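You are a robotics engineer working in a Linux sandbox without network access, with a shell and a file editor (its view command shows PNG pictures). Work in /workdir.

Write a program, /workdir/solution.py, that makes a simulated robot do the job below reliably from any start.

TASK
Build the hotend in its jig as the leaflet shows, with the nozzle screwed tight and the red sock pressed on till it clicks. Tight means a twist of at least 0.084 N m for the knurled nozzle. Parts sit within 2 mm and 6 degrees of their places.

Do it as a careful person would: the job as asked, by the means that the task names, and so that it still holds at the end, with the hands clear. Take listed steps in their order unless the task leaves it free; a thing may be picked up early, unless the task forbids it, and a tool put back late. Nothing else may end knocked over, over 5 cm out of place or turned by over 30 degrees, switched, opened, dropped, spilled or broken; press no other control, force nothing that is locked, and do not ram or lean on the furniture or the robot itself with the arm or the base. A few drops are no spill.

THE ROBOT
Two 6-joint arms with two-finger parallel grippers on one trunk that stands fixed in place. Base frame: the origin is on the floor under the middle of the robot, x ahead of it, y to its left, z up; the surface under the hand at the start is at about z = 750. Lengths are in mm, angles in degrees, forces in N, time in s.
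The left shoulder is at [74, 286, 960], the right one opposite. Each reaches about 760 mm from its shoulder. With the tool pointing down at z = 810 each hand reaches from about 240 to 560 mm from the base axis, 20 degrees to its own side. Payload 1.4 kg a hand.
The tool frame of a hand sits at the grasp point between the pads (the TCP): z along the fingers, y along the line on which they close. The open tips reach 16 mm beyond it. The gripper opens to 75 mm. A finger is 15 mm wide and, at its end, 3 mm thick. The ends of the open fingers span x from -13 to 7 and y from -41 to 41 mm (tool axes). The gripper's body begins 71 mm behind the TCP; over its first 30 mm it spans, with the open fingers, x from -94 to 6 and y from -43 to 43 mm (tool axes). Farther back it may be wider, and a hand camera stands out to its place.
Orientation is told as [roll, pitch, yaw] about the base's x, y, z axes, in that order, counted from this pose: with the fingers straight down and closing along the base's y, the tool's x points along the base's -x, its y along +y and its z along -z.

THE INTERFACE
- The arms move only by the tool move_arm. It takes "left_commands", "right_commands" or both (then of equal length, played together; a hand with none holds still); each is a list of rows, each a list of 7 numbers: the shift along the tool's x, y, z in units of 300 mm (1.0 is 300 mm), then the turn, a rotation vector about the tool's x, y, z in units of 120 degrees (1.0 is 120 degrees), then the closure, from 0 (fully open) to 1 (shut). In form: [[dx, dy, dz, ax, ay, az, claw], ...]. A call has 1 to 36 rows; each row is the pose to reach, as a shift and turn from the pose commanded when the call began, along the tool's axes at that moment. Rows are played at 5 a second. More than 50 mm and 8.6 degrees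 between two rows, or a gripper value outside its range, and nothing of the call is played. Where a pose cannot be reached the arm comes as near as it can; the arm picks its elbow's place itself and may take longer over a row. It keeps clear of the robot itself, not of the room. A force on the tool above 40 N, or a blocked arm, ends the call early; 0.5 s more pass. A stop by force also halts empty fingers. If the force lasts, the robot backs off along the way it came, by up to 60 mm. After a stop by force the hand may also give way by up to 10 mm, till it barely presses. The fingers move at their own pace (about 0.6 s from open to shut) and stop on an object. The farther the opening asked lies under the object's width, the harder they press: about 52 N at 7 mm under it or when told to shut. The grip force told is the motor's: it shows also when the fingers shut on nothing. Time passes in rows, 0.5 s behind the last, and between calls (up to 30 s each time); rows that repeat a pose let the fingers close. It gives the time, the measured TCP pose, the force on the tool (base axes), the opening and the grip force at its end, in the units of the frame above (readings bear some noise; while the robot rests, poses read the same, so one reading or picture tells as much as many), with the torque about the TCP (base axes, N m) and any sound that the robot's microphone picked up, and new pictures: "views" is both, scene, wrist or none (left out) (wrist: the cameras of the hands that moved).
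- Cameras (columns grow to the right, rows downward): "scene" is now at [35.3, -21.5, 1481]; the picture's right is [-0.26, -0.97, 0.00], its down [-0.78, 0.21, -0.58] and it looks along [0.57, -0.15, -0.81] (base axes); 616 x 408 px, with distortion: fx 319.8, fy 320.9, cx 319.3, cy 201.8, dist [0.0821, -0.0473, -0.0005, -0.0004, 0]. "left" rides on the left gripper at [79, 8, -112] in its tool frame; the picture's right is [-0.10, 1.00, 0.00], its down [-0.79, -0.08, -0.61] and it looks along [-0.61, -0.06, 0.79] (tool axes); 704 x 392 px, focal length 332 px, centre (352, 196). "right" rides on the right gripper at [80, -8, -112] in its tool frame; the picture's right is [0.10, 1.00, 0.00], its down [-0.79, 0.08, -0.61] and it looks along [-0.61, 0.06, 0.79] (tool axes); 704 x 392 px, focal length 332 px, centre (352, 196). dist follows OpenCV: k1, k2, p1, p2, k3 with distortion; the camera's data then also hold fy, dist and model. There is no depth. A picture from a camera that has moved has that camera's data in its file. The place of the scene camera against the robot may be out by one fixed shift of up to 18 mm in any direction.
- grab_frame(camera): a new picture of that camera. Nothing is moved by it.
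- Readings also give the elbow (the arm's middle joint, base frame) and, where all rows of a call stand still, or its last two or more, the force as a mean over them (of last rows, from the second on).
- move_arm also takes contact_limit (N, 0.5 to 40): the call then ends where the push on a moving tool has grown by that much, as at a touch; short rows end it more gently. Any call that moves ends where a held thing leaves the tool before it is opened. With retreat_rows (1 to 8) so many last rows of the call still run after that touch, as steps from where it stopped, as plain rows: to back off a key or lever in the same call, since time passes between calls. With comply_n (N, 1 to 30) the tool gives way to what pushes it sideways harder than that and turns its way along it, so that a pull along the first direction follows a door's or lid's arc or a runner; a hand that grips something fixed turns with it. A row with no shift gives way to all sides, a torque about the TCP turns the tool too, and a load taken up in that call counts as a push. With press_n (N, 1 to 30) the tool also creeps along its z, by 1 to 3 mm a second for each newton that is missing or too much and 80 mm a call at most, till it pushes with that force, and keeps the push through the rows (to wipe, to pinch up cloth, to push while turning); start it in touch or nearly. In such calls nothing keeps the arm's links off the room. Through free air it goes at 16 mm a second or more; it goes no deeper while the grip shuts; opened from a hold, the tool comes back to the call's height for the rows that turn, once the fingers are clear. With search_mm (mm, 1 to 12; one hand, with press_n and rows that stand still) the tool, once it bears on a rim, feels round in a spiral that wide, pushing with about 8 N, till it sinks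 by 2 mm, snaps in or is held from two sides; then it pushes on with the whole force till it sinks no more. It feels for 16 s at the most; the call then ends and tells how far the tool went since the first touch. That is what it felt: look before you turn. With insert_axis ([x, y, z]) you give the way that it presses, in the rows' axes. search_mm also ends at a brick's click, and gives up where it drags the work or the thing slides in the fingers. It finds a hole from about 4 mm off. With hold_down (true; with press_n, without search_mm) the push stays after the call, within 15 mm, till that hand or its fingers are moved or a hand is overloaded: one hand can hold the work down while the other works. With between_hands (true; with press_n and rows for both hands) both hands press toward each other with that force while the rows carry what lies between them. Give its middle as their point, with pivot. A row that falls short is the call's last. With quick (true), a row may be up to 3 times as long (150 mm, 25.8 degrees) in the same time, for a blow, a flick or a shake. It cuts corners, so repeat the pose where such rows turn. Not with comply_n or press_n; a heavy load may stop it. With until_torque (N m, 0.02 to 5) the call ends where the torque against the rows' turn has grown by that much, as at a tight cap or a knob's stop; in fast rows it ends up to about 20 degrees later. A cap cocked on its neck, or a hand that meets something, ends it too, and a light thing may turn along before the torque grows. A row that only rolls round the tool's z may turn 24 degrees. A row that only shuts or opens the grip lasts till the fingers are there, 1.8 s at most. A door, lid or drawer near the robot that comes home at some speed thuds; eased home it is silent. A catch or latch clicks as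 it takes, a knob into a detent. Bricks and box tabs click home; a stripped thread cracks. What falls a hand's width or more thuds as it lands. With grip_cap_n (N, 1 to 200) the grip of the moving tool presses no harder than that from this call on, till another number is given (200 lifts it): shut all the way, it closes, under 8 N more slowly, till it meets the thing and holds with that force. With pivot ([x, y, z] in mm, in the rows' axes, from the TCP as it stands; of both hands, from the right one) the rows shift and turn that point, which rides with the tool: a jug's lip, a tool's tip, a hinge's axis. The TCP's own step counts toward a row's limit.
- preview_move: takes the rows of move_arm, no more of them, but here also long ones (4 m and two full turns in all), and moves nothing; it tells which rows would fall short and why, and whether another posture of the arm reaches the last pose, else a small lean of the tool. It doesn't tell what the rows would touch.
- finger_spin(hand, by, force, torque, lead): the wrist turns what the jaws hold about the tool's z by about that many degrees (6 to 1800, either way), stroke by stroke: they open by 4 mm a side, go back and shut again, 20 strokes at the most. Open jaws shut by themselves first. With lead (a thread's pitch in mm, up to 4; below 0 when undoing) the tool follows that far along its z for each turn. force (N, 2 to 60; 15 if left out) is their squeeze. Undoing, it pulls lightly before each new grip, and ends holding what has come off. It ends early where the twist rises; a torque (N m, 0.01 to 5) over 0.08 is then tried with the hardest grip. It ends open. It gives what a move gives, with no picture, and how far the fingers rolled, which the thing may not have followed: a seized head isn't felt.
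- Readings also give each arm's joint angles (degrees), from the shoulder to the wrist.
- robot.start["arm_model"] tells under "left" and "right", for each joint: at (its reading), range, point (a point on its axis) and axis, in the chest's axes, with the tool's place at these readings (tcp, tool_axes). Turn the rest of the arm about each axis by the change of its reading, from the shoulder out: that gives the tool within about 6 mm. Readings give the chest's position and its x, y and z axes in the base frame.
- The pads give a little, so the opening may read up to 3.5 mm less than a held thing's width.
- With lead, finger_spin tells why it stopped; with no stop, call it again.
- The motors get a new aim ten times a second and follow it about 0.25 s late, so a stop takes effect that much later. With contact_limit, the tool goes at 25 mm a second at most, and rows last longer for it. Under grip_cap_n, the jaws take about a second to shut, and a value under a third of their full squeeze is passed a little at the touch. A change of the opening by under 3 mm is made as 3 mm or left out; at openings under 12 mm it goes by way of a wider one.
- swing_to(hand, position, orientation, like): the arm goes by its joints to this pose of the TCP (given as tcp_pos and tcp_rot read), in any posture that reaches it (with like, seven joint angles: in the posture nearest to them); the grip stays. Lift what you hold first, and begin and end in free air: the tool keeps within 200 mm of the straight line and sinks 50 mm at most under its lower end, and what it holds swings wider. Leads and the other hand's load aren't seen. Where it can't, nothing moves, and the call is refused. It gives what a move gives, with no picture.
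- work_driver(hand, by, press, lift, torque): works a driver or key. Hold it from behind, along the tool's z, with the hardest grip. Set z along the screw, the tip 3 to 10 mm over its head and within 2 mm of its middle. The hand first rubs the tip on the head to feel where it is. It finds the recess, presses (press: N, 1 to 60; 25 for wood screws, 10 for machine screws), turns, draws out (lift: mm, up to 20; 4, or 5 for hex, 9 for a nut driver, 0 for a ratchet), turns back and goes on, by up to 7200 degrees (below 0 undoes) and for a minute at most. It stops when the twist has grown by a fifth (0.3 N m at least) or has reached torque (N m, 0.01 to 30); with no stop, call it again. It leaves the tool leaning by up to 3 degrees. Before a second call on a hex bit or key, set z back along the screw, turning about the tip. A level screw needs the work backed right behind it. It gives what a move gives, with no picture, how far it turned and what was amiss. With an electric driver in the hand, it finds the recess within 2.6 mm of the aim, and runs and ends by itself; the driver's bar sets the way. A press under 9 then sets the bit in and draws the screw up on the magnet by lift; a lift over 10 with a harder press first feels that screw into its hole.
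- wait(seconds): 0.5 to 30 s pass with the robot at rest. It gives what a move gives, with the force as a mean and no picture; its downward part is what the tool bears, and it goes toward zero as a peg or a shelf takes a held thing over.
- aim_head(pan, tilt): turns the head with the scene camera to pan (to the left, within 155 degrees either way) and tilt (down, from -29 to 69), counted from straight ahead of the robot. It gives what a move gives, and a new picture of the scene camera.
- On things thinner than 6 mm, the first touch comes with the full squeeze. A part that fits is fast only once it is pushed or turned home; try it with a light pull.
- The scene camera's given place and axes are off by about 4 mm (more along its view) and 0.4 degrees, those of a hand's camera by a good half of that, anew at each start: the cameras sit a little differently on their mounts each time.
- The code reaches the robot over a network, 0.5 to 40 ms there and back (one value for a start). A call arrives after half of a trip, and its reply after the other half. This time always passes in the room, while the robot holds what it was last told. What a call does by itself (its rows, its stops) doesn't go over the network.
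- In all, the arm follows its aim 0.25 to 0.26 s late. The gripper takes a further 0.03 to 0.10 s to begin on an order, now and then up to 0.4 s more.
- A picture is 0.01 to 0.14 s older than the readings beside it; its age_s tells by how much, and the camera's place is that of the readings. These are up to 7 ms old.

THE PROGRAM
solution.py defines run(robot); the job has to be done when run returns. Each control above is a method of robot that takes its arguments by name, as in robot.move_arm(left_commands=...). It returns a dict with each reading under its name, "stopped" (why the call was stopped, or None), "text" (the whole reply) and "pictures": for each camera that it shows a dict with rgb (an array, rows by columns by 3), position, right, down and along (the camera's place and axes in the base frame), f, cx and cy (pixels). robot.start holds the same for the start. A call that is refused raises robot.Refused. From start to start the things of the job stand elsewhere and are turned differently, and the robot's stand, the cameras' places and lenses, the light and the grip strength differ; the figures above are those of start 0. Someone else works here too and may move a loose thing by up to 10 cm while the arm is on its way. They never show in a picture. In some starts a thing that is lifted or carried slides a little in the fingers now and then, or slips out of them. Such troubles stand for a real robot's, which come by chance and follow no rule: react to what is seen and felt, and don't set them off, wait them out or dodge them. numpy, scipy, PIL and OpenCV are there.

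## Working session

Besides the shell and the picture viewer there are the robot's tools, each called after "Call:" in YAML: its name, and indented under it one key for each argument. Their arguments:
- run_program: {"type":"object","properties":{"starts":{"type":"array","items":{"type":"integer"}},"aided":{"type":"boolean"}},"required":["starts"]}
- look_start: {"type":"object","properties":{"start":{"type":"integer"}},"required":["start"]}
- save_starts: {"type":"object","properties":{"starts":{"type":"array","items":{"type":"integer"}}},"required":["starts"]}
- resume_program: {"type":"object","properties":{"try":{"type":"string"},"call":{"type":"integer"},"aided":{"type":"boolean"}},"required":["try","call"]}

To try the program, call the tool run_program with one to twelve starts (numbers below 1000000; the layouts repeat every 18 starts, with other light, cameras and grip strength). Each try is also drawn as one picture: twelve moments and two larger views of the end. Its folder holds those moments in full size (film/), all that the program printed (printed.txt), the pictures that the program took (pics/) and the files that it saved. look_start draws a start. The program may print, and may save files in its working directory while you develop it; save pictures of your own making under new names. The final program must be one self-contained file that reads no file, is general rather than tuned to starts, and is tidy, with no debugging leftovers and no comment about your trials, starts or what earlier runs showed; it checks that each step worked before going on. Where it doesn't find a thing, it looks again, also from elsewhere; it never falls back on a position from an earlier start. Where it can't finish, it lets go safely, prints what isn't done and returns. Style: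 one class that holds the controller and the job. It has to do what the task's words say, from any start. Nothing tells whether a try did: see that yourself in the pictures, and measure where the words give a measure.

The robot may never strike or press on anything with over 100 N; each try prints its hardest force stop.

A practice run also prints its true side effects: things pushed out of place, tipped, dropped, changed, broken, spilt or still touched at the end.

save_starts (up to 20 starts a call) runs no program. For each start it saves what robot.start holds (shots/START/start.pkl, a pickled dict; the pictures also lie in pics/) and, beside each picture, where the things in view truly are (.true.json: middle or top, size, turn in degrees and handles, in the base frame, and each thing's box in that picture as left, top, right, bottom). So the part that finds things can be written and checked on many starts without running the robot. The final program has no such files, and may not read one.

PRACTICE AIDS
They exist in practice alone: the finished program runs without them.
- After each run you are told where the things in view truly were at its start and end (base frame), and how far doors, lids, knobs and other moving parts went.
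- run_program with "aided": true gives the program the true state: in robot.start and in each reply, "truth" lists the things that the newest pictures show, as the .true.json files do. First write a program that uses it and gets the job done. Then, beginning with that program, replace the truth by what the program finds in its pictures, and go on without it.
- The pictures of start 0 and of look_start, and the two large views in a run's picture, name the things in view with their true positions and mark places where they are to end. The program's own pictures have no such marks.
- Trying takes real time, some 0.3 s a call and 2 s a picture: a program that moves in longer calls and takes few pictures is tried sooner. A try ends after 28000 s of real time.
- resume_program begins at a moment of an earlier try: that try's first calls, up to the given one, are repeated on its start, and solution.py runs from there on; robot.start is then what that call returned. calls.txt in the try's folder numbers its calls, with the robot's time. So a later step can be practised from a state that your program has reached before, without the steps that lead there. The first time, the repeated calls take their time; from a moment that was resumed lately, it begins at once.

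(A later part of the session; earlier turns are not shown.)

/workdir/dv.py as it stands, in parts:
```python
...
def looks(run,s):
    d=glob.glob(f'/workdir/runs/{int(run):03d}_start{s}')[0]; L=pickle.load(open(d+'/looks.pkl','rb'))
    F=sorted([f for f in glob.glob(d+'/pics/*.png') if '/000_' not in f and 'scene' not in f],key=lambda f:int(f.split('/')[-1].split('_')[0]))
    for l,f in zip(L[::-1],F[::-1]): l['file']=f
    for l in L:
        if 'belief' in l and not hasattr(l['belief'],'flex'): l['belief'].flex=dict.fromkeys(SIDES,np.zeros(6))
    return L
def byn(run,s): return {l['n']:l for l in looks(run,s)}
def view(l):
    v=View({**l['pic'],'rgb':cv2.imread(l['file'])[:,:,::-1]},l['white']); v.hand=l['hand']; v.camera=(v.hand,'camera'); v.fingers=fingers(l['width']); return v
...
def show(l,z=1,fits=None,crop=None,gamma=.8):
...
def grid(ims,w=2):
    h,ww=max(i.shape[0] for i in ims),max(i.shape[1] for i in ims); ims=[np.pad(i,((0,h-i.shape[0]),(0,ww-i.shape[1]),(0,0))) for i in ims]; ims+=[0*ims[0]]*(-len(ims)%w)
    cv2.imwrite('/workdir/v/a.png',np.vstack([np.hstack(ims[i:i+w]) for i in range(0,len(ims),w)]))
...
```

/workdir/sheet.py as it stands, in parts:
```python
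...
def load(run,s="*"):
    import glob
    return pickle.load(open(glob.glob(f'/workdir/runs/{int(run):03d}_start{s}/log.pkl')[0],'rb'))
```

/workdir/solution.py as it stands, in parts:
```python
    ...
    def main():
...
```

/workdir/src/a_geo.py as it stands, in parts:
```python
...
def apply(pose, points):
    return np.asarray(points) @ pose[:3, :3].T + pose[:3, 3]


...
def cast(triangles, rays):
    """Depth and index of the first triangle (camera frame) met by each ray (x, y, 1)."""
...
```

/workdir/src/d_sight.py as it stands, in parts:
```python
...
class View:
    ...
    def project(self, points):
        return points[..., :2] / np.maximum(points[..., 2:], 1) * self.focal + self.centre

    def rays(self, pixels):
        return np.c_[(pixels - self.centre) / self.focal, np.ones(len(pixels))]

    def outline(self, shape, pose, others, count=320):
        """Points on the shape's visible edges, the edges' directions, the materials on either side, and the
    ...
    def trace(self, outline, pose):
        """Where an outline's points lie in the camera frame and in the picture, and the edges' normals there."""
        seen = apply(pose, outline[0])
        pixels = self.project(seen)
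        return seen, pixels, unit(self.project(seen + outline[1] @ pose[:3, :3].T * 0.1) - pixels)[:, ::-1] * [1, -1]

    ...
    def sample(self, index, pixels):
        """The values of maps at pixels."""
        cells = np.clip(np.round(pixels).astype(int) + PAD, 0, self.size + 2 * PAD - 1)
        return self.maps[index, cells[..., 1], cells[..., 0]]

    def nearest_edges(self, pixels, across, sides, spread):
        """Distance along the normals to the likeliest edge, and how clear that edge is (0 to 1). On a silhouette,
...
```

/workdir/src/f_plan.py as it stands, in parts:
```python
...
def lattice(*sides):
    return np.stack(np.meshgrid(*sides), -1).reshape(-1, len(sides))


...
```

```bash
cd /workdir; sed -n 1,330p src/g_job.py
```

```text
from f_plan import *

FLIGHT = BENCH + 130
OTHER = {'left': 'right', 'right': 'left'}
PINCH = np.array([-2.0, 0.0, 11.0])
THREAD_PITCH = 1.0


class Trouble(Exception):
    """A step that did not work out."""


class Assembler:
    """The controller and the job: it finds the parts with the hand cameras and builds the hotend from them."""

    def __init__(self, robot):
        self.robot, start = robot, robot.start
        self.stands = {hand: frame(np.array(start['arm_model'][hand]['point'][0]) * [1, 1, 0] + start['chest position'])
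                       for hand in SIDES}
        self.belief = Belief(self.stands)
        self.note(start)
        self.aim, self.claw, self.white = dict(self.belief.joints), dict.fromkeys(SIDES, 0.0), {}
        self.trust = dict.fromkeys(LOOKS, 0.0)
        self.hand, self.grasp, self.take_anew = 'left', None, False
        self.tight = self.clicked = False
        for hand in SIDES:
            picture = start['pictures'][hand]
            axes = Rotation.from_matrix(np.array([picture[axis] for axis in ('right', 'down', 'along')]).T).as_matrix()
            mount = inverse(self.reading(hand)) @ frame(picture['position'], axes)
            self.belief.put((hand, 'camera'), mount, spread(1.3, 1.3, 3.5, 0.2, 0.2, 0.2, mount[:3, :3]), hand)
            self.white[hand] = np.median(picture['rgb'][20:120].reshape(-1, 3), 0)

    # ---- What is known ----

    def reading(self, hand):
        turned = Rotation.from_euler('xyz', self.reply[hand + '_tcp_rot'], degrees=True).as_matrix()
        return frame(self.reply[hand + '_tcp_pos'], turned @ DOWN)

    def width(self, hand):
        return self.reply[hand + '_width']

    def note(self, reply):
        """Take in the readings of a reply, and notice if the held part is gone."""
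        self.reply, name = reply, self.held()
        for hand in SIDES:
            self.belief.arm_read(hand, solve(hand, inverse(self.stands[hand]) @ self.reading(hand)))
        if name and self.width(self.hand) < 3:
            self.belief.put(name, upright([*self.centre(name)[:2], BENCH]), spread(*[5] * 6))
            self.trust[name] = 0.0

    def held(self):
        return next((name for name in PARTS if self.belief.parents.get(name) in SIDES), None)

    def seated(self):
        return [name for name, part in PARTS.items() if self.belief.parents.get(name) == part.support]

    def known(self, *without, least=FAIR):
        return [name for name in LOOKS if self.trust[name] > least and name not in without]

    def centre(self, name):
        return apply(self.belief.pose(name), LOOKS[name].centre)

    def seat_of(self, name):
        return self.belief.pose(PARTS[name].support) @ frame(PARTS[name].seat)

    def height(self, name):
        """How far a part is above its seat."""
        return (inverse(self.seat_of(name)) @ self.belief.pose(name))[2, 3]

    def terrain(self, *without):
        return Terrain({name: self.belief.pose(name) for name in SHAPES if name in self.belief.values}, without)

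    # ---- Moving ----

    def moved(self, hand, aim, reply, may_stop=False):
        """Take in the reply to a move, and make sure that the move went through with what the hand held."""
        name = self.held()
        self.note(reply)
        self.aim[hand] = self.belief.joints[hand] if reply['stopped'] else aim
        self.belief.flex[hand] = (self.belief.joints[hand] - self.aim[hand]) * FLEX
        if name != self.held():
            raise Trouble(f'the {name} slipped out of the fingers')
        if reply['stopped'] and not may_stop:
            raise Trouble(f'the arm was stopped: {reply["stopped"]}')

    def play(self, hand, aims, width=None, **options):
        """Send joint aims as rows, with more rows between those that lie far apart."""
        if width is not None:
            self.claw[hand] = float(np.clip(1 - width / OPENING, 0, 1))
        path = [self.aim[hand]]
        for aim in aims:
            step = offset(links(hand, aim)[0], links(hand, path[-1])[0])
            count = int(max(np.linalg.norm(step[:3]) / 30, np.linalg.norm(step[3:]) / (7 * DEGREE))) + 1
            path += list(np.linspace(path[-1], aim, count + 1)[1:])
        for first in range(1, len(path), 36):
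            batch, start = path[first:first + 36], inverse(links(hand, self.aim[hand])[0])
            steps = [start @ links(hand, aim)[0] for aim in batch]
            rows = [[*map(float, np.r_[step[:3, 3] / 300, np.degrees(rotvec(step[:3, :3])) / 120]), self.claw[hand]]
                    for step in steps]
            reply = self.robot.move_arm(**{hand + '_commands': rows}, views='none', **options)
            self.moved(hand, batch[-1], reply, 'until_torque' in options)
            if reply['stopped']:
                return

    def aims_along(self, hand, poses):
        """Joint aims that lead the tool through true poses, each joint led by its lag and slack."""
        place, aim, aims = self.belief.joints[hand] + self.belief.slack[hand], self.aim[hand], []
        for pose in poses:
            wanted = self.belief.joints_for(hand, pose)
            way = wanted - place
            moves = np.abs(way) > 0.07 * DEGREE
            led = np.where(way > 0, np.maximum(wanted + SLACK + LAG_UP, aim + 0.7 * way),
                           np.minimum(wanted - SLACK - LAG_DOWN, aim + 0.7 * way))
            aim = np.clip(np.where(moves, led, aim), *JOINT_RANGE)
            place = np.where(moves, wanted, place)
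            aims.append(aim)
        return aims

    def follow(self, hand, poses, width=None, push=0.0, **options):
        """Lead the tool through true poses, its fingertips pushing down with a force."""
        aims = [aim + give(hand, aim, apply(links(hand, aim)[0], PINCH), -Z * push) for aim in self.aims_along(hand, poses)]
        self.play(hand, aims + aims[-1:], width, **options)

    def line(self, hand, goal, pace=12.0, width=None):
        """Lead the tool straight to a true pose, by `pace` mm a row."""
        here = self.belief.pose(hand)
        way = offset(goal, here)
        count = int(np.clip(max(np.linalg.norm(way[:3]), np.linalg.norm(way[3:]) * 150) / pace + 1, 1, 24))
        self.follow(hand, [nudged(here, way * k / count) for k in range(1, count + 1)], width)

    def lift(self, hand, height):
        self.line(hand, shifted(self.belief.pose(hand), Z * height), 6)

    def settle(self, hand, goal, tolerance, tries=3):
        """Lead the tool to a pose, and make up for what it falls short."""
        for _ in range(tries):
            self.line(hand, goal, 8)
            if np.linalg.norm(offset(goal, self.belief.pose(hand))[:3] * [1, 1, 0.6]) < tolerance:
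                break

    def grip(self, hand, width, **options):
        self.play(hand, [self.aim[hand]] * 2, width, **options)

    def relax(self, hand):
        """Bring the aim to where the arm is, so that it presses on nothing."""
        self.play(hand, [self.belief.joints[hand]] * 2)

    def swing(self, hand, goal):
        """Go to a true pose by the joints, through free air."""
        aim = np.clip(self.belief.joints_for(hand, goal), *JOINT_RANGE)
        pose = self.stands[hand] @ links(hand, aim)[0]
        turned = Rotation.from_matrix(pose[:3, :3] @ DOWN).as_euler('xyz', degrees=True)
        self.moved(hand, aim, self.robot.swing_to(hand=hand, position=pose[:3, 3].tolist(), orientation=turned.tolist(),
                                                  like=np.insert(np.degrees(aim), 2, 0).tolist()))

    def raised(self, hand, pose, height):
        """A pose lifted by so much and, where that is high, drawn back a little to stay in reach."""
        inward = unit((self.stands[hand] - pose)[:3, 3] * [1, 1, 0])
        return shifted(pose, Z * height + inward * 0.35 * max(height - 30, 0))

    def fly(self, hand, goal):
        """Rise and swing to a high pose, on a way that sags no lower and bulges no farther ahead than its ends."""
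        here = self.belief.pose(hand)
        if here[2, 3] < FLIGHT - 10:
            self.line(hand, self.raised(hand, here, FLIGHT - here[2, 3]), 25)
        ends = np.array([self.belief.pose(hand), goal])
        middle = self.stands[hand] @ links(hand, solve(hand, inverse(self.stands[hand]) @ ends).mean(0))[0]
        sag, bulge = ends[:, 2, 3].min() - middle[2, 3], middle[0, 3] - max(ends[:, 0, 3].max(), 400)
        if sag > 10 or bulge > 5:
            self.swing(hand, shifted(middle, [-20 - max(bulge, 0), 0, max(sag, 0)]))
        self.swing(hand, goal)

    def park(self, hand):
        rest = hand_pose([240, -SIDES[hand] * 420, 960], -SIDES[hand] * 33)
        if np.linalg.norm(offset(rest, self.belief.pose(hand))[:3]) > 40:
            self.fly(hand, rest)

    def travel(self, hand, goal, width=None):
        """Bring the tool to a pose, passing over all that stands on the bench, with the other arm out of the way."""
        self.park(OTHER[hand])
        self.hand = hand
        self.fly(hand, self.raised(hand, goal, max(FLIGHT - goal[2, 3], 0)))
        self.line(hand, goal, 20, width)

    # ---- Seeing ----

    def look(self):
        hand = self.hand
        view = View(self.robot.grab_frame(camera=hand)['pictures'][hand], self.white[hand])
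        view.camera, view.fingers = (hand, 'camera'), fingers(self.width(hand))
        return view

    def calibrate(self, hand):
        """Find where a hand's camera truly sits, from the fingers as it sees them at three openings."""
        self.hand, views = hand, []
        for width in (OPENING, 35, 0):
            self.grip(hand, width)
            views.append(self.look())
        expected, _, covariance = self.belief.relative(hand, (hand, 'camera'))
        self.belief.learn(hand, (hand, 'camera'), *match_fingers(views, expected, covariance))

    def view_of(self, target, distance, aside):
        """A picture of a point from about that far and that side, by the hand that gets there best; or None."""
        terrain, choices = self.terrain(self.held()), []
        pitches, beyond = lattice(np.arange(-15, -56, -5), [0, 30, 60]).T
        for hand in [self.hand] if self.held() else SIDES:
            outward = (target - self.stands[hand][:3, 3])[:2]
            yaw, eye = np.degrees(np.arctan2(*outward[::-1])) + aside, self.belief.values[hand, 'camera'][:3, 3]
            poses = np.array([hand_pose(target, yaw, pitch) @ frame(-eye - turn(Y, -20) @ Z * (distance + more))
                              for pitch, more in zip(pitches, beyond)])
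            costs = self.costs(terrain, hand, poses, 0 * beyond) + beyond / 30 + (hand != self.hand) + np.hypot(*outward) / 120
            choices.append((costs.min(), hand, poses[costs.argmin()]))
        cost, hand, pose = min(choices, key=lambda choice: choice[0])
        if cost < 11:
            self.travel(hand, pose, None if self.held() else 0)
            return self.look()
        return None

    def shapes_in(self, view, names):
        """The fingers and the named things, as shapes with their poses against the camera."""
        camera = inverse(self.belief.pose(view.camera))
        return [(shape, camera @ self.belief.pose(key))
                for shape, key in [(view.fingers, self.hand), *[(SHAPES[name], name) for name in names]]]

    def unrest(self, name):
        """The covariances of how far a thing may drift between two looks, and of how far a jolt may take it."""
        parent, value = self.belief.parents[name], self.belief.values[name]
        pivot = PINCH - value[:3, 3] if parent in SIDES else value[:3, :3] @ LOOKS[name].centre
        if name in FLOORS:
            sizes = (0.15, 0.15, 0, 0, 0, 0.15), (6, 6, 0, 0, 0, 5)
        elif parent in SIDES:
            sizes = (0.2, 0.05, 0.2, 0.1, 0.5, 0.1), (3, 0.2, 3, 1.5, 10, 1.5)
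        else:
            sizes = [0.1] * 6, (1, 1, 4, 4, 4, 3) if parent else (4, 4, 1, 5, 5, 10)
        return [about(pivot, spread(*size)) for size in sizes]

    def track(self, view, name):
        """Look for a thing where it is expected, or where a jolt may have taken it, and learn from what is seen.
        Gives the score of the fit, or None where too little of the thing is in sight to tell."""
        drift, jolt = self.unrest(name)
        self.belief.loosen(name, drift)
        expected, jacobian, covariance = self.belief.relative(name, view.camera)
        if np.linalg.norm(expected[:3, 3]) > 280 + 8 * LOOKS[name].radius:
            return None
        others, own = self.shapes_in(view, self.known(name)), jacobian[:, self.belief.slot(name)]
        fit = match(view, SHAPES[name], LOOKS[name].par, expected, covariance, others)
        if 0 < fit.score < 0.95:
            wide = match(view, SHAPES[name], LOOKS[name].par, expected, covariance + own @ jolt @ own.T, others, 60)
            if wide.score > max(fit.score + 0.08, 0.85):
                self.belief.loosen(name, jolt)
                fit = wide
        if fit.score > FAIR:
            self.belief.learn(name, view.camera, fit.seen, fit.evidence)
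            self.trust[name] = max(self.trust[name], min(fit.score, 1.0))
        return fit.score if fit.score > FAIR or fit.share > 0.45 else None

    def missing(self, view, *names):
        """Track things in a view. True where some of them should show in it, and none does."""
        scores = [score for name in dict.fromkeys(names) if (score := self.track(view, name)) is not None]
        return bool(scores) and max(scores) < FAIR - 0.05

    def seek(self, view, name, to_beat):
        """Search a view for a thing (the jig with all that sits in it), and take up a fit that beats a score."""
        view.room, _, view.doubt = self.belief.relative(None, view.camera)
        riders, shape = self.seated() if name == 'jig' else [], SHAPES[name]
        if riders:
            against = {part: self.belief.relative(part, name)[0] for part in [name, *riders]}
            shape = Shape(*[(material, [apply(pose, loop) for loop in loops])
                            for part, pose in against.items() for material, loops in SHAPES[part].skins])
        floors = [(inverse(self.belief.pose(floor)), FLOORS[floor]) for floor in self.known(*PARTS) if name in PARTS]
        edge = 560 if name == 'tray' else self.centre('tray')[0] + 55

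        def floor(point):
            return BENCH + max([0] + [size[2] for pose, size in floors if (np.abs(apply(pose, point)[:2]) < size[:2]).all()])

        def likelihood(x):
            return np.interp(x - edge, [0, 30, 80, 85], [1, 0.6, 0.5, 0])

        masks = self.shapes_in(view, self.known(name, *FLOORS, *riders, least=SURE))
        places = patches(view, name, masks, likelihood(AREA[..., 0]))
        if name in self.belief.values and apply(view.room, self.centre(name))[2] > 100:
            places.append(self.centre(name))
        fits = search(view, name, shape, places, self.shapes_in(view, self.known(name, *riders)), floor)
        scores = [fit.score * (0.6 + 0.4 * likelihood(apply(rest, LOOKS[name].centre)[0])) for fit, rest in fits]
        if max(scores, default=0) < max(to_beat + 0.06, FAIR):
            return False
        fit, rest = fits[np.argmax(scores)]
        self.belief.put(name, rest, rest_spread(name, rest, 30, 30))
        self.belief.learn(name, view.camera, fit.seen, fit.evidence)
        self.trust[name] = max(scores)
        return True

    def scan(self, view, *without):
        """Check the loose things in a view, and search it for those whose places aren't sure."""
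        for name in LOOKS:
            if name in without or self.belief.parents.get(name) or name != 'tray' and 'tray' not in self.belief.values:
                continue
            if name in self.belief.values and self.missing(view, name, *(self.seated() if name == 'jig' else [])):
                self.trust[name] = 0.0
            if self.trust[name] < SURE:
                self.seek(view, name, self.trust[name])

    def lookouts(self, name):
        """Points at which to look for a thing, the likeliest first, each with a distance and a side."""
        if name in self.belief.values:
            yield from ((self.centre(name), 290, aside) for aside in (0, 40, -40))
        if name in FLOORS:
            yield from ((np.array([470, y, BENCH]), 380, 0) for y in ((60, -220) if name == 'tray' else (-220, 60)))
        else:
            yield from ((apply(self.belief.pose('tray'), X * along), 240, aside)
                        for aside in (0, 35, -35) for along in (120, -110, 0))
        yield from ((point, 270, aside) for aside in (0, 30) for point in lattice([500, 350], range(-400, 351, 150), [BENCH]))

    def find(self, name):
        """Look from one place after another till a thing is found."""
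        for count, lookout in enumerate(self.lookouts(name)):
            if view := self.view_of(*lookout):
                self.scan(view)
            if self.trust[name] > (SURE if count < 3 else FAIR):
                return
        raise Trouble(f'the {name} is nowhere to be seen')

    def inspect(self, name):
        """Look closely at a loose part from several sides, till two views running agree on how it lies."""
        agreed = misses = 0
        for aside in (-30, 30, 0, -60, 60, -15, 15):
            if not (view := self.view_of(self.centre(name), 205, aside)):
                continue
            self.scan(view, name)
            score = self.track(view, name) or 0
```

```bash
cd /workdir; sed -n 330,650p src/g_job.py; cat devjob.py dv.py
```

```text
            score = self.track(view, name) or 0
            if self.seek(view, name, score):
                agreed = 1
            elif score > FAIR:
                agreed += 1
            else:
                misses += 1
            if name == 'fan':
                self.face_label(view)
            if agreed == 2:
                return
            if misses == 2:
                break
        self.trust[name] = 0.0
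        raise Trouble(f'the {name} is not where it seemed to be')

    def face_label(self, view):
        """Turn the believed fan about if its label isn't on the side that the view shows it to be on."""
        seen = self.belief.relative('fan', view.camera)[0]
        side = unit(inverse(seen)[:3, 3])[1]
        if abs(side) > 0.3 and (hub_contrast(view, seen) > 0.15) != (side < 0):
            self.belief.values['fan'] = self.belief.values['fan'] @ upright(0 * Z, 180)

    def check_jig(self, view, *names):
        """Track the jig and some parts in it, and make sure that it still stands where it did."""
        if self.missing(view, 'jig', *names):
            self.trust['jig'] = 0.0
            raise Trouble('the jig is not where it was')

    def confirm(self, name, proud):
        """Make sure that a part sits in its place, from where the hand is or else from other sides."""
        part = PARTS[name]
        for aside in (None, -30, 30, 0):
            if view := self.look() if aside is None else self.view_of(self.centre(name), 205, aside):
                self.check_jig(view, part.support)
                score, off = self.track(view, name) or 0, offset(self.belief.values[name], frame(part.seat + Z * proud))
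                if score > FAIR and np.linalg.norm(off[:3]) < 1.8 and np.linalg.norm(off[3:5]) < 5 * DEGREE:
                    return
        pose = self.belief.pose(name)
        self.belief.put(name, pose, rest_spread(name, pose, 2, 4))
        raise Trouble(f'the {name} does not sit in its place')

    # ---- Planning ----

    def costs(self, terrain, hand, poses, widths):
        """The price of each tool pose, counting the reach to it and to a hover above it."""
        joints = self.belief.joints_for(hand, poses)
        hover = poses + np.outer([0, 0, 30, 0], [0, 0, 0, 1])
        room = np.minimum(leeway(joints), leeway(self.belief.joints_for(hand, hover)) + 1)
        costs, usable = np.full(len(poses), np.inf), (room > 1.5) & (poses[:, 2, 2] < -0.25)
        if usable.any():
            lean = np.degrees(np.arctan2(poses[usable, 2, 0], -poses[usable, 2, 2]))
            costs[usable] = (terrain.cost(hand, poses[usable], joints[usable], widths[usable]) + 5 / room[usable]
                             + ((lean + 10) / 40) ** 2 + (poses[usable, 2, 1] / 0.2) ** 2)
        return costs

    def options(self, terrain, name, grasps, pose):
        """For each hand and grasp, the lowest price of holding a part at a pose, and the tool pose that has it."""
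        poses = ways_round(name, pose)[None] @ np.array([grasp.pose for grasp in grasps])[:, None]
        widths = np.repeat([grasp.width + grasp.gap for grasp in grasps], poses.shape[1])
        costs = np.array([self.costs(terrain, hand, poses.reshape(-1, 4, 4), widths).reshape(poses.shape[:2]) for hand in SIDES])
        return costs.min(2), poses[np.arange(len(grasps)), costs.argmin(2)]

    def plan(self, name):
        """The next move of a part on its way to its seat: hand, grasp, tool poses at both ends, and the stage on
        which it is put down (None for the seat)."""
        grasps, terrain = grasps_of(name), self.terrain(name)
        if self.held():
            grasps.insert(0, self.grasp._replace(pose=inverse(self.belief.values[name])))
        own = np.array([grasp.cost for grasp in grasps]) + 3
        start, takes = self.options(terrain, name, grasps, self.belief.pose(name))
        if self.held():
            start[:] = np.inf
            start[list(SIDES).index(self.hand), 0] = 0
        places, onward = [shifted(self.seat_of(name), Z * PARTS[name].short)], np.array([np.inf if self.take_anew else 0])
        costs, puts = (each[None] for each in self.options(terrain, name, grasps, places[0]))
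        if (start + own + costs).min() + onward[0] > 8:
            stages, risks = zip(*stages_of(name, terrain))
            places += stages
            costs, puts = (np.array(each) for each in zip(*[self.options(terrain, name, grasps, place) for place in places]))
            hops = np.array([(costs + own + each).min((1, 2)) for each in costs[1:]])
            direct = np.r_[0, hops[:, 0] + risks]
            onward = np.r_[onward, np.minimum((hops + direct).min(1), 100) + risks]
        total = start + own + costs + onward[:, None, None]
        place, side, k = np.unravel_index(total.argmin(), total.shape)
        if not total.min() < (200 if self.held() else 45):
            raise Trouble(f'no grasp of the {name} is in reach')
        self.total = total.min(), start[side, k], costs[place, side, k], onward[place]
        return list(SIDES)[side], grasps[k], takes[side, k], puts[place, side, k], places[place] if place else None

    def tool_for(self, name, place, near):
        """The tool pose that has the held part at a place, the way round that comes nearest to a given pose."""
        poses = ways_round(name, place) @ inverse(self.belief.values[name])
        return poses[np.einsum('kij,ij->k', poses[:, :3, :3], near[:3, :3]).argmax()]

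    def at_knurl(self, yaw, pitch):
        knurl = apply(self.belief.pose('nozzle'), PARTS['nozzle'].grips[0][2])
        return hand_pose(knurl - Z * 0.1 * pitch, yaw, pitch) @ frame([1, 0, -13.5])

    def stroke(self):
        """The hand, its lean and the yaws of the best clockwise stroke round the nozzle."""
        terrain, yaws, choices = self.terrain('nozzle', 'core', 'ring'), np.arange(200, -201, -6), []
        for hand in SIDES:
            for pitch in range(0, -41, -5):
                poses = np.array([self.at_knurl(yaw, pitch) for yaw in yaws])
                costs = self.costs(terrain, hand, poses, np.full(len(yaws), 22.0))
                for count in range(8, 31, 2):
                    worst = sliding_window_view(costs, count).max(1)
                    choices.append((worst.min() + 60 / count - pitch / 8, hand, pitch, yaws[worst.argmin():][:count]))
        cost, *best = min(choices, key=lambda choice: choice[0])
        if not cost < 25:
            raise Trouble('the nozzle is out of reach')
        return best

    # ---- The steps of the job ----

    def pick(self, name):
        """Take up a loose part, with a grasp that gets it on its way to its seat."""
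        self.inspect(name)
        self.take_anew = False
        hand, self.grasp, take, _, _ = self.plan(name)
        hold = inverse(self.belief.pose(name)) @ take
        self.travel(hand, self.raised(hand, take, 55), self.grasp.width + self.grasp.gap)
        for height, tolerance in ((18, 1.0), (0, 0.8)):
            view = self.look()
            self.track(view, 'tray')
            if self.missing(view, name):
                raise Trouble(f'the {name} is not where it was')
            self.settle(hand, shifted(self.belief.pose(name) @ hold, Z * height), tolerance)
        self.grip(hand, 0, grip_cap_n=PARTS[name].squeeze)
        if not -4 < self.width(hand) - self.grasp.width < 2.5:
            raise Trouble(f'the fingers did not close on the {name} as meant')
        reached = inverse(self.belief.pose(name) @ hold) @ self.belief.pose(hand)
        value = inverse(hold @ frame(reached[:3, 3] * [1, 0, 1], turn(Y, np.degrees(rotvec(reached[:3, :3])[1]))))
        self.belief.put(name, value, about(PINCH - value[:3, 3], spread(1.2, 0.3, 1.2, 1, 3, 1)), hand)
        self.lift(hand, 30)
        self.take_anew = self.missing(self.look(), name)

    def deliver(self, name):
        """Bring the held part to its seat or, where it has to be taken anew for that, to the free bench."""
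        hand, _, _, put, stage = self.plan(name)
        part = PARTS[name]
        if stage is None:
            self.insert(name, hand, put)
            self.release(name, frame(part.seat + Z * part.proud), spread(0.4, 0.4, 2, 1, 1, 1), part.support)
            self.confirm(name, part.proud)
            return
        self.travel(hand, self.tool_for(name, shifted(stage, Z * 35), put))
        self.track(self.look(), name)
        self.settle(hand, self.tool_for(name, shifted(stage, Z * 4), put), 1.5)
        self.line(hand, self.tool_for(name, shifted(stage, -Z * 2), put), 2)
        self.release(name, stage, rest_spread(name, stage, 2, 5), None)
        if self.take_anew and self.seated():
            self.confirm(last := self.seated()[-1], 0 if self.tight else PARTS[last].proud)

    def insert(self, name, hand, put):
        """Lower the held part into its seat. Where it bears on a rim, lift it and feel for the gap."""
        part = PARTS[name]

        def at(height, ahead=0.0, aside=0.0):
            pose = self.tool_for(name, shifted(self.seat_of(name), Z * height), put)
            outward = unit((pose - self.stands[hand])[:3, 3] * [1, 1, 0])
            return shifted(pose, outward * ahead + np.cross(Z, outward) * aside)

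        def look_again(slip):
            self.belief.loosen(name, self.unrest(name)[0] * slip ** 2)
            view = self.look()
            self.check_jig(view, part.support)
            return not self.missing(view, name)

        self.travel(hand, at(part.entry + 30))
        if not look_again(4):
            self.take_anew = True
            raise Trouble(f'the {name} has shifted in the fingers')
        self.settle(hand, at(part.entry + 5), 1.0)
        look_again(1)
        self.settle(hand, at(part.entry + 3), 0.8)
        level, misses = part.entry, 0
        while misses < 15:
            low = max(level - 6, part.short - 4)
            if misses:
                path = [at(level + 2), at(level + 2.5, 0.7), at(level + 1, 0.7), at(level - 1, 0.7), at(level - 3, 0.7)]
                path += [at(level - 4, 0.7 - 0.25 * k, 1.6 * np.sin(k * np.pi / 3)) for k in range(1, 10)] + [at(low)]
            else:
                path = [at(height) for height in np.linspace(self.height(name), low, 5)[1:]]
            self.follow(hand, path)
            if misses % 3 == 1 or self.height(name) < part.short + 1.2:
                look_again(2)
            if self.height(name) < part.short + (1.2 if misses < 3 else 2.8):
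                return
            misses = 0 if self.height(name) < level - 2.2 else misses + 1
            level = level if misses else self.height(name)
        self.take_anew = True
        raise Trouble(f'the {name} does not go in')

    def release(self, name, pose, covariance, parent):
        self.relax(self.hand)
        self.belief.put(name, pose, covariance, parent)
        self.grip(self.hand, self.grasp.width + min(self.grasp.gap, 10))
        self.lift(self.hand, 25)

    def screw(self):
        """Turn the nozzle by its knurl, stroke by stroke, till it is down and two strokes running end on the twist."""
        hand, pitch, yaws = self.stroke()
        yaw, turned, firm = yaws[len(yaws) // 2], 0, 0
        self.travel(hand, shifted(self.at_knurl(yaw, pitch), Z * 30), 22)
        for height in (12, 0):
            self.check_jig(self.look(), 'core', 'nozzle')
            self.settle(hand, shifted(self.at_knurl(yaw, pitch), Z * height), 1.0, 2)
        while firm < 2:
            if turned > 4000:
                raise Trouble('the nozzle does not get tight')
            self.follow(hand, [self.at_knurl(back, pitch) for back in yaws[yaws >= yaw - 3][::-1]])
            self.belief.loosen('nozzle', spread(0, 0, 0.3, 0, 0, 0))
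            self.check_jig(self.look(), 'core', 'nozzle')
            self.settle(hand, self.at_knurl(yaws[0], pitch), 1.0, 2)
            self.grip(hand, 0, grip_cap_n=48)
            if self.width(hand) < 9:
                raise Trouble('the fingers missed the knurl')
            self.follow(hand, [self.at_knurl(each, pitch) for each in yaws[1:]], push=4,
                        until_torque=0.15 if turned < 2800 else 0.11)
            stopped, heading = self.reply['stopped'], -self.belief.pose(hand)[:2, 0]
            yaw = yaws[0] - np.clip((yaws[0] + 30 - np.degrees(np.arctan2(*heading[::-1]))) % 360 - 30, 0, np.ptp(yaws))
            turned += max(yaws[0] - yaw, 60)
            sunk = np.clip(self.height('nozzle'), 0, (yaws[0] - yaw) / 360 * THREAD_PITCH)
            self.belief.values['nozzle'] = shifted(self.belief.values['nozzle'], -Z * sunk)
            firm = firm + 1 if stopped and self.height('nozzle') < 1.5 else 0
            self.relax(hand)
            self.grip(hand, 22)
        self.tight = True
        self.lift(hand, 25)

    def press(self):
        """Press the sock on with the fingertips, harder and harder till it clicks."""
        top = Z * SHAPES['sock'].corners[:, 2].max()
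        grasps = [Grasp(hand_pose(top, 0, pitch) @ frame([-5 if pitch else 1, 0, -16]), 12, 0, -pitch / 8)
                  for pitch in range(0, -41, -5)]
        costs, poses = self.options(self.terrain('sock', 'nozzle'), 'sock', grasps, self.belief.pose('sock'))
        side, k = np.unravel_index((costs + [grasp.cost for grasp in grasps]).argmin(), costs.shape)
        if not costs[side, k] < 25:
            raise Trouble('the sock is out of reach')
        hand, hold = list(SIDES)[side], inverse(self.belief.pose('sock')) @ poses[side, k]
        self.travel(hand, shifted(poses[side, k], Z * 25), 12)
        self.check_jig(self.look(), 'sock')
        self.settle(hand, shifted(self.belief.pose('sock') @ hold, Z * 3), 0.8)
        aim = self.aims_along(hand, [self.belief.pose('sock') @ hold])[0]
        newton = give(hand, aim, apply(links(hand, aim)[0], [-grasps[k].pose[0, 3], 0, 16]), -Z)
        for force in range(4, 45, 4):
            self.play(hand, [aim + newton * (force - less) for less in (3, 2, 1, 0, 0)])
            self.clicked = bool(self.reply.get('heard'))
            if self.clicked:
                break
        self.play(hand, [aim + newton * less for less in np.linspace(force, 0, 8)])
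        self.lift(hand, 25)
        if not self.clicked:
            raise Trouble('the sock does not click')

    def back_off(self):
        """Take the pressure off after a step that went wrong, and get the hand clear."""
        self.relax(self.hand)
        if not self.held():
            self.grip(self.hand, self.width(self.hand) + 10)
        if self.belief.pose(self.hand)[2, 3] < FLIGHT + 20:
            self.lift(self.hand, 45)

    def undone(self):
        """What is left of the job, in its order."""
        steps = [name for name in PARTS if name not in self.seated()]
        if not self.tight:
            steps.insert(len(steps) - ('sock' in steps), 'screw')
        return steps + ([] if self.clicked else ['press'])

    def advance(self):
        """Do the next thing that the job calls for."""
        step = self.held() or self.undone()[0]
        lost = [name for name in (*FLOORS, step) if self.trust.get(name, 1) < FAIR]
        if lost:
            self.find(lost[0])
        elif step in PARTS:
            (self.deliver if self.held() else self.pick)(step)
        else:
            (self.screw if step == 'screw' else self.press)()

    def attempt(self, action, *arguments):
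        """Carry out an action, and tell whether it went through."""
        try:
            action(*arguments)
        except (Trouble, self.robot.Refused) as trouble:
            print(f'Setback: {trouble}')
            return False
        return True

    def build(self):
        for hand in SIDES:
            self.attempt(self.park, hand)
            self.attempt(self.calibrate, hand)
        effort = 0
        while self.undone() and effort < 100:
            effort += 1
            if not self.attempt(self.advance):
                effort += 4
                self.attempt(self.back_off)
        if self.held():
            self.take_anew = True
            self.attempt(self.deliver, self.held())
        for hand in SIDES:
            self.attempt(self.park, hand)
        names = {'screw': 'screwing the nozzle tight', 'press': 'pressing the sock on'}
        left = [names.get(step, f'fitting the {step}') for step in self.undone()]
        print('Not done: ' + ', '.join(left) if left else 'The hotend is built.')


def run(robot):
    Assembler(robot).build()
"dev subclass: logging, truth"
import sys; sys.path.insert(0,'/workdir/src')
from g_job import *
import g_job,pickle,copy,time,traceback
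np.set_printoptions(precision=1,suppress=True,linewidth=200)
NAMES={'hotend jig':'jig','hotend tray':'tray','finned cooler':'cooler','fan shroud':'shroud','small fan':'fan','insulator ring':'ring','heater core':'core','knurled nozzle':'nozzle','silicone sock':'sock'}
def d6(v): return np.r_[v[:3],np.degrees(v[3:])]
class Spy:
    def __init__(s,robot,job):
        s.r,s.job,s.n=robot,job,0; s.start=robot.start; s.Refused=robot.Refused
    def __getattr__(s,name):
        def call(**kw):
            s.n+=1; r=getattr(s.r,name)(**kw); s.job.called(name,kw,r); return r
        return call
class Stop(BaseException): pass
class Dev(Assembler):
    until=None
    def __init__(s,robot):
        s.out=open('log.txt','w'); s.looks_log=[]; s.truth={}; s.t0=time.time(); s.pending=None; s.setbacks=0
        s.take(robot.start); Assembler.__init__(s,Spy(robot,s)); g_job.print=s.printed
    def printed(s,text): s.say('PRINT',text)
    def say(s,*a): print(*a,file=s.out,flush=True)
    def take(s,r):
        for t in r.get('truth',[]):
            if t['name'] in NAMES: s.truth[NAMES[t['name']]]=t
    def called(s,name,kw,r):
        s.take(r); s.lastr=r
        hand=kw.get('hand') or ('left' if 'left_commands' in kw else 'right' if 'right_commands' in kw else None)
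        if hand and 'time' in r: s.pending=(name,hand,{k:v for k,v in kw.items() if k not in('hand','views','position','orientation','like') and 'commands' not in k})
    def note(s,r):
        Assembler.note(s,r)
        if s.pending:
            name,h,kw=s.pending; s.pending=None; T=s.belief.pose(h)
            extra=[l for l in r['text'].split('\n') if l.strip() and not l.startswith(('time','left_','right_','chest','head pan')) and 'joints allow' not in l]
            s.say(f"#{s.robot.n} t={r['time']:.0f} {name[:5]} {h[0]} {T[:3,3]} ypr={Rotation.from_matrix(T[:3,:3]@DOWN).as_euler('ZYX',degrees=True).round()} F={np.round(r.get(h+'_mean force',r[h+'_force'])).astype(int)} tz={r[h+'_torque'][2]} w={r[h+'_width']} g={r[h+'_finger_force']:.0f}",kw or '',r['stopped'] or '',*extra)
    def look(s):
        v=Assembler.look(s); hand=s.hand; v.n=s.robot.n; p={k:x for k,x in s.lastr['pictures'][hand].items() if k!='rgb'}
        s.looks_log.append(dict(n=v.n,hand=hand,pic=p,white=s.white[hand],width=s.width(hand),belief=copy.deepcopy(s.belief),trust=dict(s.trust),truth=dict(s.truth),seen=[NAMES.get(t['name']) for t in s.lastr.get('truth',[])],fits=[]))
        return v
    def vs(s,name):
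        t=s.truth.get(name); T=s.belief.pose(name)
        if not t: return f'at {s.centre(name)}'
        c=apply(T,Z*SHAPES[name].corners[:,2].max()/2)
        return f"vs truth {c-t['centre']} yaw {np.degrees(np.arctan2(T[1,0],T[0,0])):.0f}/{t['yaw']:.0f} tilt {np.degrees(np.arccos(min(1,T[2,2]))):.0f}/{t['tilt']}"
    def track(s,view,name):
        before=s.belief.pose(name); sc=Assembler.track(s,view,name); T=s.belief.pose(name)
        if sc is not None:
            s.looks_log[-1]['fits'].append((name,sc,s.belief.relative(name,view.camera)[0]))
            s.say(f'   #{view.n} {name} {sc:.2f} moved {d6(offset(T,before))}',s.vs(name))
        return sc
    def seek(s,view,name,to_beat):
        t=time.process_time(); r=Assembler.seek(s,view,name,to_beat)
        if r: s.say(f'   #{view.n} SEEK {name} {s.trust[name]:.2f} beat {to_beat:.2f} {time.process_time()-t:.0f}s',s.vs(name)); s.looks_log[-1]['fits'].append((name,s.trust[name],s.belief.relative(name,view.camera)[0]))
        return r
    def face_label(s,view):
        seen=s.belief.relative('fan',view.camera)[0]; s.say(f'   #{view.n} HUB {hub_contrast(view,seen):.2f} side {unit(inverse(seen)[:3,3])[1]:.2f}'); Assembler.face_label(s,view)
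    def plan(s,name):
        t=time.process_time(); r=Assembler.plan(s,name); e=lambda T:Rotation.from_matrix(T[:3,:3]@DOWN).as_euler('ZYX',degrees=True).round()
        s.say('PLAN',name,r[0],np.array(s.total),f'w{r[1].width}+{r[1].gap}',e(r[2]),e(r[3]),'' if r[4] is None else f'STAGE {r[4][:3,3]}',f'{time.process_time()-t:.0f}s'); return r
    def stroke(s):
        r=Assembler.stroke(s); s.say('STROKE',r[0],r[1],r[2][0],r[2][-1]); return r
    def follow(s,hand,poses,*a,**k):
        Assembler.follow(s,hand,poses,*a,**k); n=s.held()
        if n and sys._getframe(1).f_code.co_name=='insert': s.err(n)
    def confirm(s,name,proud):
        try: Assembler.confirm(s,name,proud)
        finally:
            t,j=s.truth.get(name),s.truth.get('jig')
            if t and j: s.say('SEATED',name,s.belief.parents[name],'est',(inverse(s.seat_of(name))@s.belief.pose(name))[:3,3],'true',turn(Z,-j['yaw'])@(np.array(t['centre'])-[*j['centre'][:2],0]),t['foot_top_z'][0],'tilt',t['tilt'],'yaw',(t['yaw']-j['yaw']+180)%360-180)
    def advance(s):
        step=s.held() or s.undone()[0]; s.checkpoint(str(s.robot.n)); s.say('STEP',step,'held' if s.held() else '',f'#{s.robot.n}')
        if s.until and s.until(s): raise Stop
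        Assembler.advance(s)
    def attempt(s,*a):
        ok=Assembler.attempt(s,*a); s.setbacks+=not ok
        if s.setbacks>s.max_setbacks: raise Stop
        return ok
    max_setbacks=6
    def save(s):
        pickle.dump(s.looks_log,open('looks.pkl','wb')); print('calls',s.robot.n,'real %.0f cpu %.0f'%(time.time()-s.t0,time.process_time()),'setbacks',s.setbacks,'left',s.undone())
    def guard(s,f):
        try: f()
        except Stop: pass
        except Exception: s.say(traceback.format_exc()); print(traceback.format_exc()[-400:])
        s.save()
    def err(s,name):
        seat=s.seat_of(name); T=inverse(seat)@s.belief.pose(name); R=seat[:3,:3]; st=360/PARTS[name].ways; e=np.r_[R@T[:3,3],np.degrees(R@T[:3,2])[:2],(np.degrees(np.arctan2(T[1,0],T[0,0]))+st/2)%st-st/2]; s.say('      ERR',name,e); return e
    def checkpoint(s,tag,**kw):
        pickle.dump(({k:v for k,v in s.__dict__.items() if k not in('robot','out','looks_log','lastr','until')},s.robot.n,kw),open(f'cp_{tag}.pkl','wb'))
    @classmethod
    def restore(c,robot,path):
        s=c.__new__(c); d,n,s.kw=pickle.load(open(path,'rb')); s.__dict__.update(d); s.robot=Spy(robot,s); s.robot.n=n; s.out=open('log.txt','w'); s.looks_log=[]; s.t0=time.time(); s.take(robot.start); s.setbacks=0; g_job.print=s.printed; return s
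    def carry_on(s):
        while s.undone():
            if not s.attempt(s.advance): s.attempt(s.back_off)
        for h in SIDES: s.park(h)
"dev helpers"
import sys; sys.path.insert(0,'/workdir/src')
from g_job import *
import pickle,time,glob,copy
np.set_printoptions(precision=2,suppress=True,linewidth=200)
def d6(v): return np.r_[v[:3],np.degrees(v[3:])]
def looks(run,s):
    d=glob.glob(f'/workdir/runs/{int(run):03d}_start{s}')[0]; L=pickle.load(open(d+'/looks.pkl','rb'))
    F=sorted([f for f in glob.glob(d+'/pics/*.png') if '/000_' not in f and 'scene' not in f],key=lambda f:int(f.split('/')[-1].split('_')[0]))
    for l,f in zip(L[::-1],F[::-1]): l['file']=f
    for l in L:
        if 'belief' in l and not hasattr(l['belief'],'flex'): l['belief'].flex=dict.fromkeys(SIDES,np.zeros(6))
    return L
def byn(run,s): return {l['n']:l for l in looks(run,s)}
def view(l):
    v=View({**l['pic'],'rgb':cv2.imread(l['file'])[:,:,::-1]},l['white']); v.hand=l['hand']; v.camera=(v.hand,'camera'); v.fingers=fingers(l['width']); return v
COL=dict(tray=(255,255,0),jig=(0,255,255),cooler=(255,0,255),shroud=(0,255,0),fan=(0,128,255),ring=(0,0,255),core=(255,128,0),nozzle=(255,255,255),sock=(0,255,255))
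def show(l,z=1,fits=None,crop=None,gamma=.8):
    v=view(l); im=cv2.resize((255*(v.rgb[:,:,::-1]/255.)**gamma).astype(np.uint8),None,fx=z,fy=z,interpolation=cv2.INTER_CUBIC); T=[]
    for name,sc,P in {f[0]:f for f in (l['fits'] if fits is None else fits)}.values():
        U=(v.trace(v.outline(SHAPES[name],P,[],400),P)[1]+.5)*z
        for u in U: cv2.circle(im,(int(u[0]),int(u[1])),0,COL[name])
        if len(U): T.append((f'{name[:3]}{sc:.2f}',U.mean(0),COL[name]))
    im=np.ascontiguousarray(im[::-1,::-1])
    for t,u,c in T: cv2.putText(im,t,(int(im.shape[1]-u[0])+8,int(im.shape[0]-u[1]-12)),0,.4,c,1)
    if crop: im=np.ascontiguousarray(im[int(crop[1]*z):int(crop[3]*z),int(crop[0]*z):int(crop[2]*z)])
    cv2.putText(im,str(l['n']),(3,14),0,0.5,(0,255,255),1); return im
def grid(ims,w=2):
    h,ww=max(i.shape[0] for i in ims),max(i.shape[1] for i in ims); ims=[np.pad(i,((0,h-i.shape[0]),(0,ww-i.shape[1]),(0,0))) for i in ims]; ims+=[0*ims[0]]*(-len(ims)%w)
    cv2.imwrite('/workdir/v/a.png',np.vstack([np.hstack(ims[i:i+w]) for i in range(0,len(ims),w)]))
if __name__=='__main__':
    L=byn(sys.argv[1],sys.argv[2]); N=[int(a) for a in sys.argv[3:] if a.isdigit()]
    if '-z' in sys.argv: grid([show(L[n],2,crop=(232,110,472,330)) for n in N],3)
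    else: grid([show(L[n]) for n in N])
```

```bash
cd /workdir; export OPENBLAS_NUM_THREADS=1; python3 - <<'E'
from dv import *
L=looks(7,1); print([(l['n'],l['hand']) for l in L])
L=[l for l in L if l['n']>4]
grid([show(l,fits=[]) for l in L[:6]])
E
```

```text
[(1, 'left'), (2, 'right'), (7, 'right'), (10, 'right'), (13, 'right'), (17, 'left'), (20, 'left'), (23, 'left')]
```

View /workdir/v/a.png

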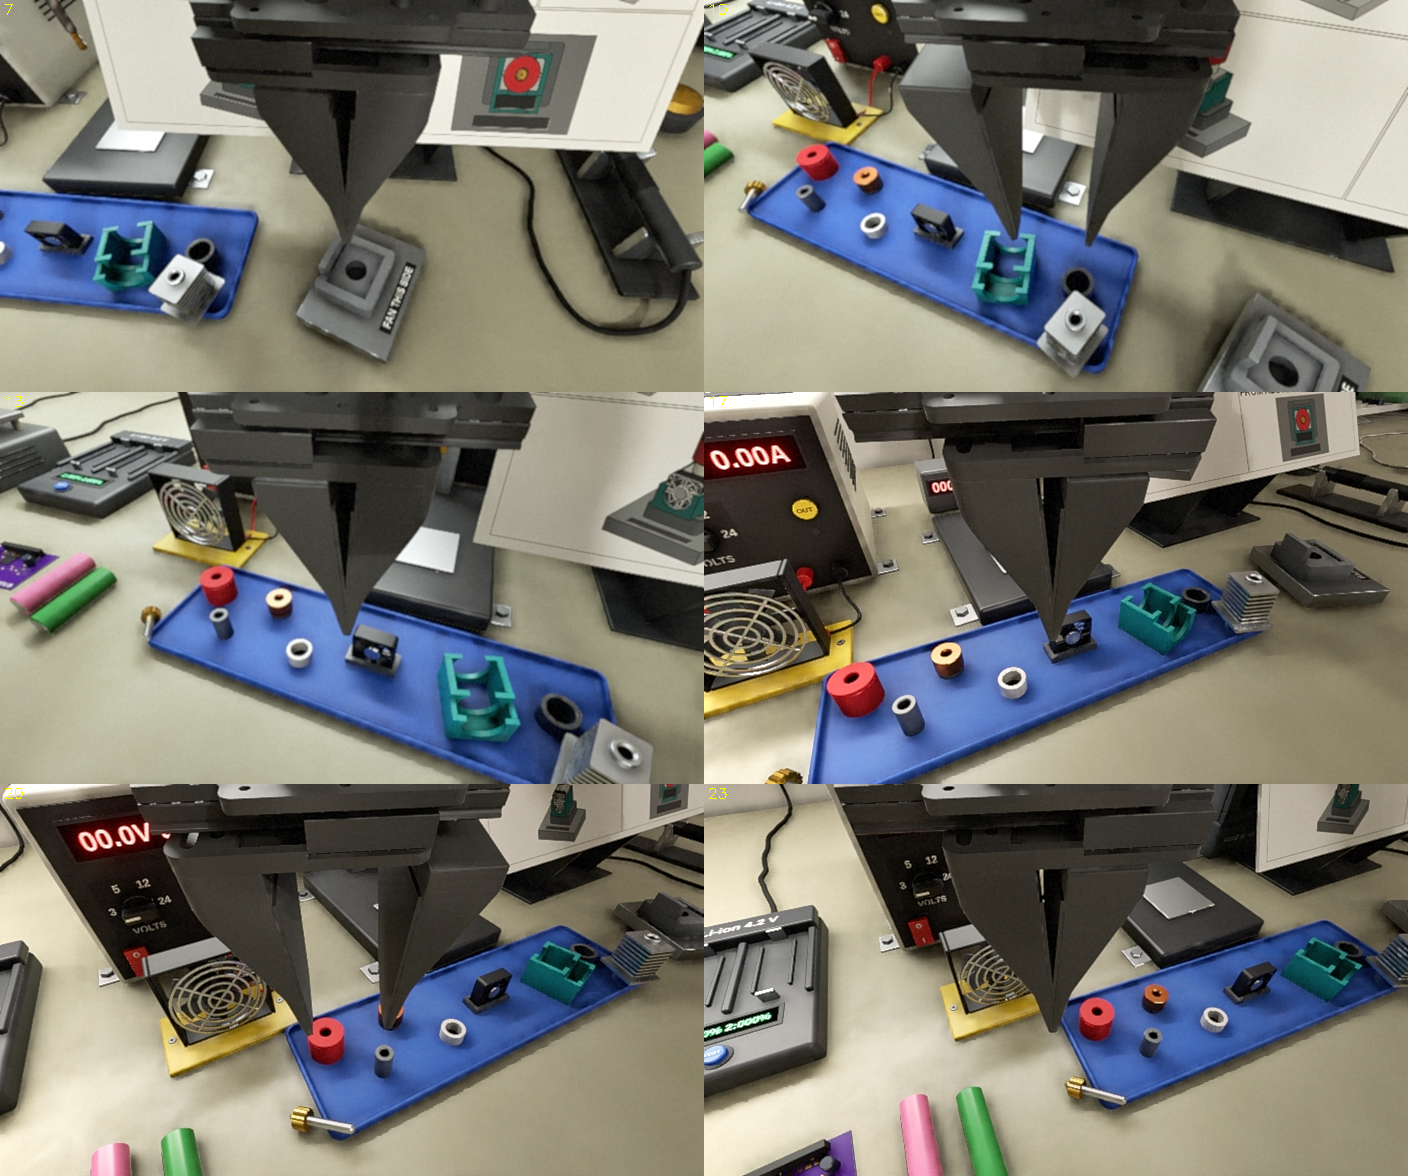

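```bash
cd /workdir; export OPENBLAS_NUM_THREADS=1; cat > t_feat2.py <<'E'
from dv import *
def feats(v,name,P,O):
    sh=SHAPES[name]; o=v.outline(sh,P,O)
    if len(o[0])<20: return None
    seen,px,ac=v.trace(o,P); sides=o[2]; sil=sides.min(1)<0
    d,clear=v.nearest_edges(px,ac,sides,0.7); m=clear*np.exp(-.5*(d/.6)**2)
    def ori(p): return v.sample(0,p)*(ac[:,0]**2-ac[:,1]**2)+v.sample(1,p)*2*ac.prod(1)
    e0=ori(px); side=(ori(px+3*ac)+ori(px-3*ac))/2
    own=sides.max(1); inw=((sides[:,1]<0)*1.-(sides[:,0]<0))[:,None]*ac
    k=sil&(own!=PLAIN)
    ci=v.sample(2+own%PLAIN,px+1.8*inw)[k].mean() if k.any() else 0; co=v.sample(2+own%PLAIN,px-2.2*inw)[k].mean() if k.any() else 0
    c=v.project(apply(P,sh.corners)); lo,hi=np.maximum(c.min(0),2),np.minimum(c.max(0),v.size-3); G=lattice(np.linspace(lo[0],hi[0],22),np.linspace(lo[1],hi[1],22))
    dep,hit=cast(apply(P,sh.triangles),v.rays(G)); ok=(dep<1e5)&(sh.materials[hit]!=PLAIN)
    for s2,P2 in O: ok&=cast(apply(P2,s2.triangles),v.rays(G))[0]>dep-1
    if ok.sum()<5: return None
    G,mat=G[ok],sh.materials[hit][ok]; reg=v.sample(2+mat,G); main=mat==LOOKS[name].material
    col=v.colour[np.int32(G[:,1]),np.int32(G[:,0])]
    far=np.linalg.norm(G[:,None]-px,axis=2).min(1)>2.5
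    clutter=np.hypot(v.sample(0,G),v.sample(1,G))[far].mean() if far.any() else 0
    def at(p): return cv2.remap(v.colour,np.float32(p[None]),None,cv2.INTER_LINEAR)[0]
    diff=(at(px+2*inw)-at(px-2.5*inw))[sil] if sil.any() else np.zeros((1,3))
    dc=np.linalg.norm(diff*[1,1,.5],axis=1)
    return dict(met=m.mean(),msil=m[sil].mean() if sil.any() else 0,mint=m[~sil].mean() if (~sil).any() else 0,ori=e0.mean(),osil=e0[sil].mean() if sil.any() else 0,oint=e0[~sil].mean() if (~sil).any() else 0,side=side.mean(),ci=ci,co=co,reg=reg.mean(),main=reg[main].mean() if main.any() else 0,clutter=clutter,share=o[3],cont=np.mean(dc**2/(dc**2+.15**2)),col=np.median(col[main],0) if main.any() else np.zeros(3),px=np.sqrt(ok.mean()*np.prod(hi-lo)),z=P[2,3])
if __name__=='__main__':
  import os
  for f in sorted(glob.glob('v/feat_0*.pkl')):
    g=f.replace('feat_','ft_')
    if os.path.exists(g) and len(sys.argv)<2: continue
    R=pickle.load(open(f,'rb')); L=byn(R[0]['r'],R[0]['s']); V={}
    for x in R:
        if x['fit'] is None: continue
        v=V.get(x['n']) or V.setdefault(x['n'],view(L[x['n']]))
        O=[(v.fingers if k=='f' else SHAPES[k],P) for k,P in x['O']]
        x['F']=feats(v,x['name'],x['fit'].seen,O)
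    pickle.dump(R,open(g,'wb')); print(f,len(R),flush=True)
E
time python3 t_feat2.py; cat v/o1.txt v/o2.txt
```

```text
v/feat_007_0.pkl 529
v/feat_007_1.pkl 534
v/feat_007_2.pkl 426
v/feat_007_3.pkl 414
v/feat_007_4.pkl 508
v/feat_007_5.pkl 539
v/feat_007_6.pkl 483
v/feat_007_7.pkl 520
v/feat_007_8.pkl 500
v/feat_008_11.pkl 500
runs/007_start0 204
007 2 23 no fixture
runs/007_start2 162
runs/007_start4 225
runs/007_start6 209
runs/007_start8 199
runs/007_start1 205
007 3 13 no fixture
runs/007_start3 160
runs/007_start5 227
runs/007_start7 222
008 11 28 no fixture
008 11 30 no fixture
008 11 33 no fixture
008 11 35 no fixture
008 11 37 no fixture
008 11 39 no fixture
runs/008_start11 199
real	2m47.407s
user	1m49.112s
sys	0m0.993s
```

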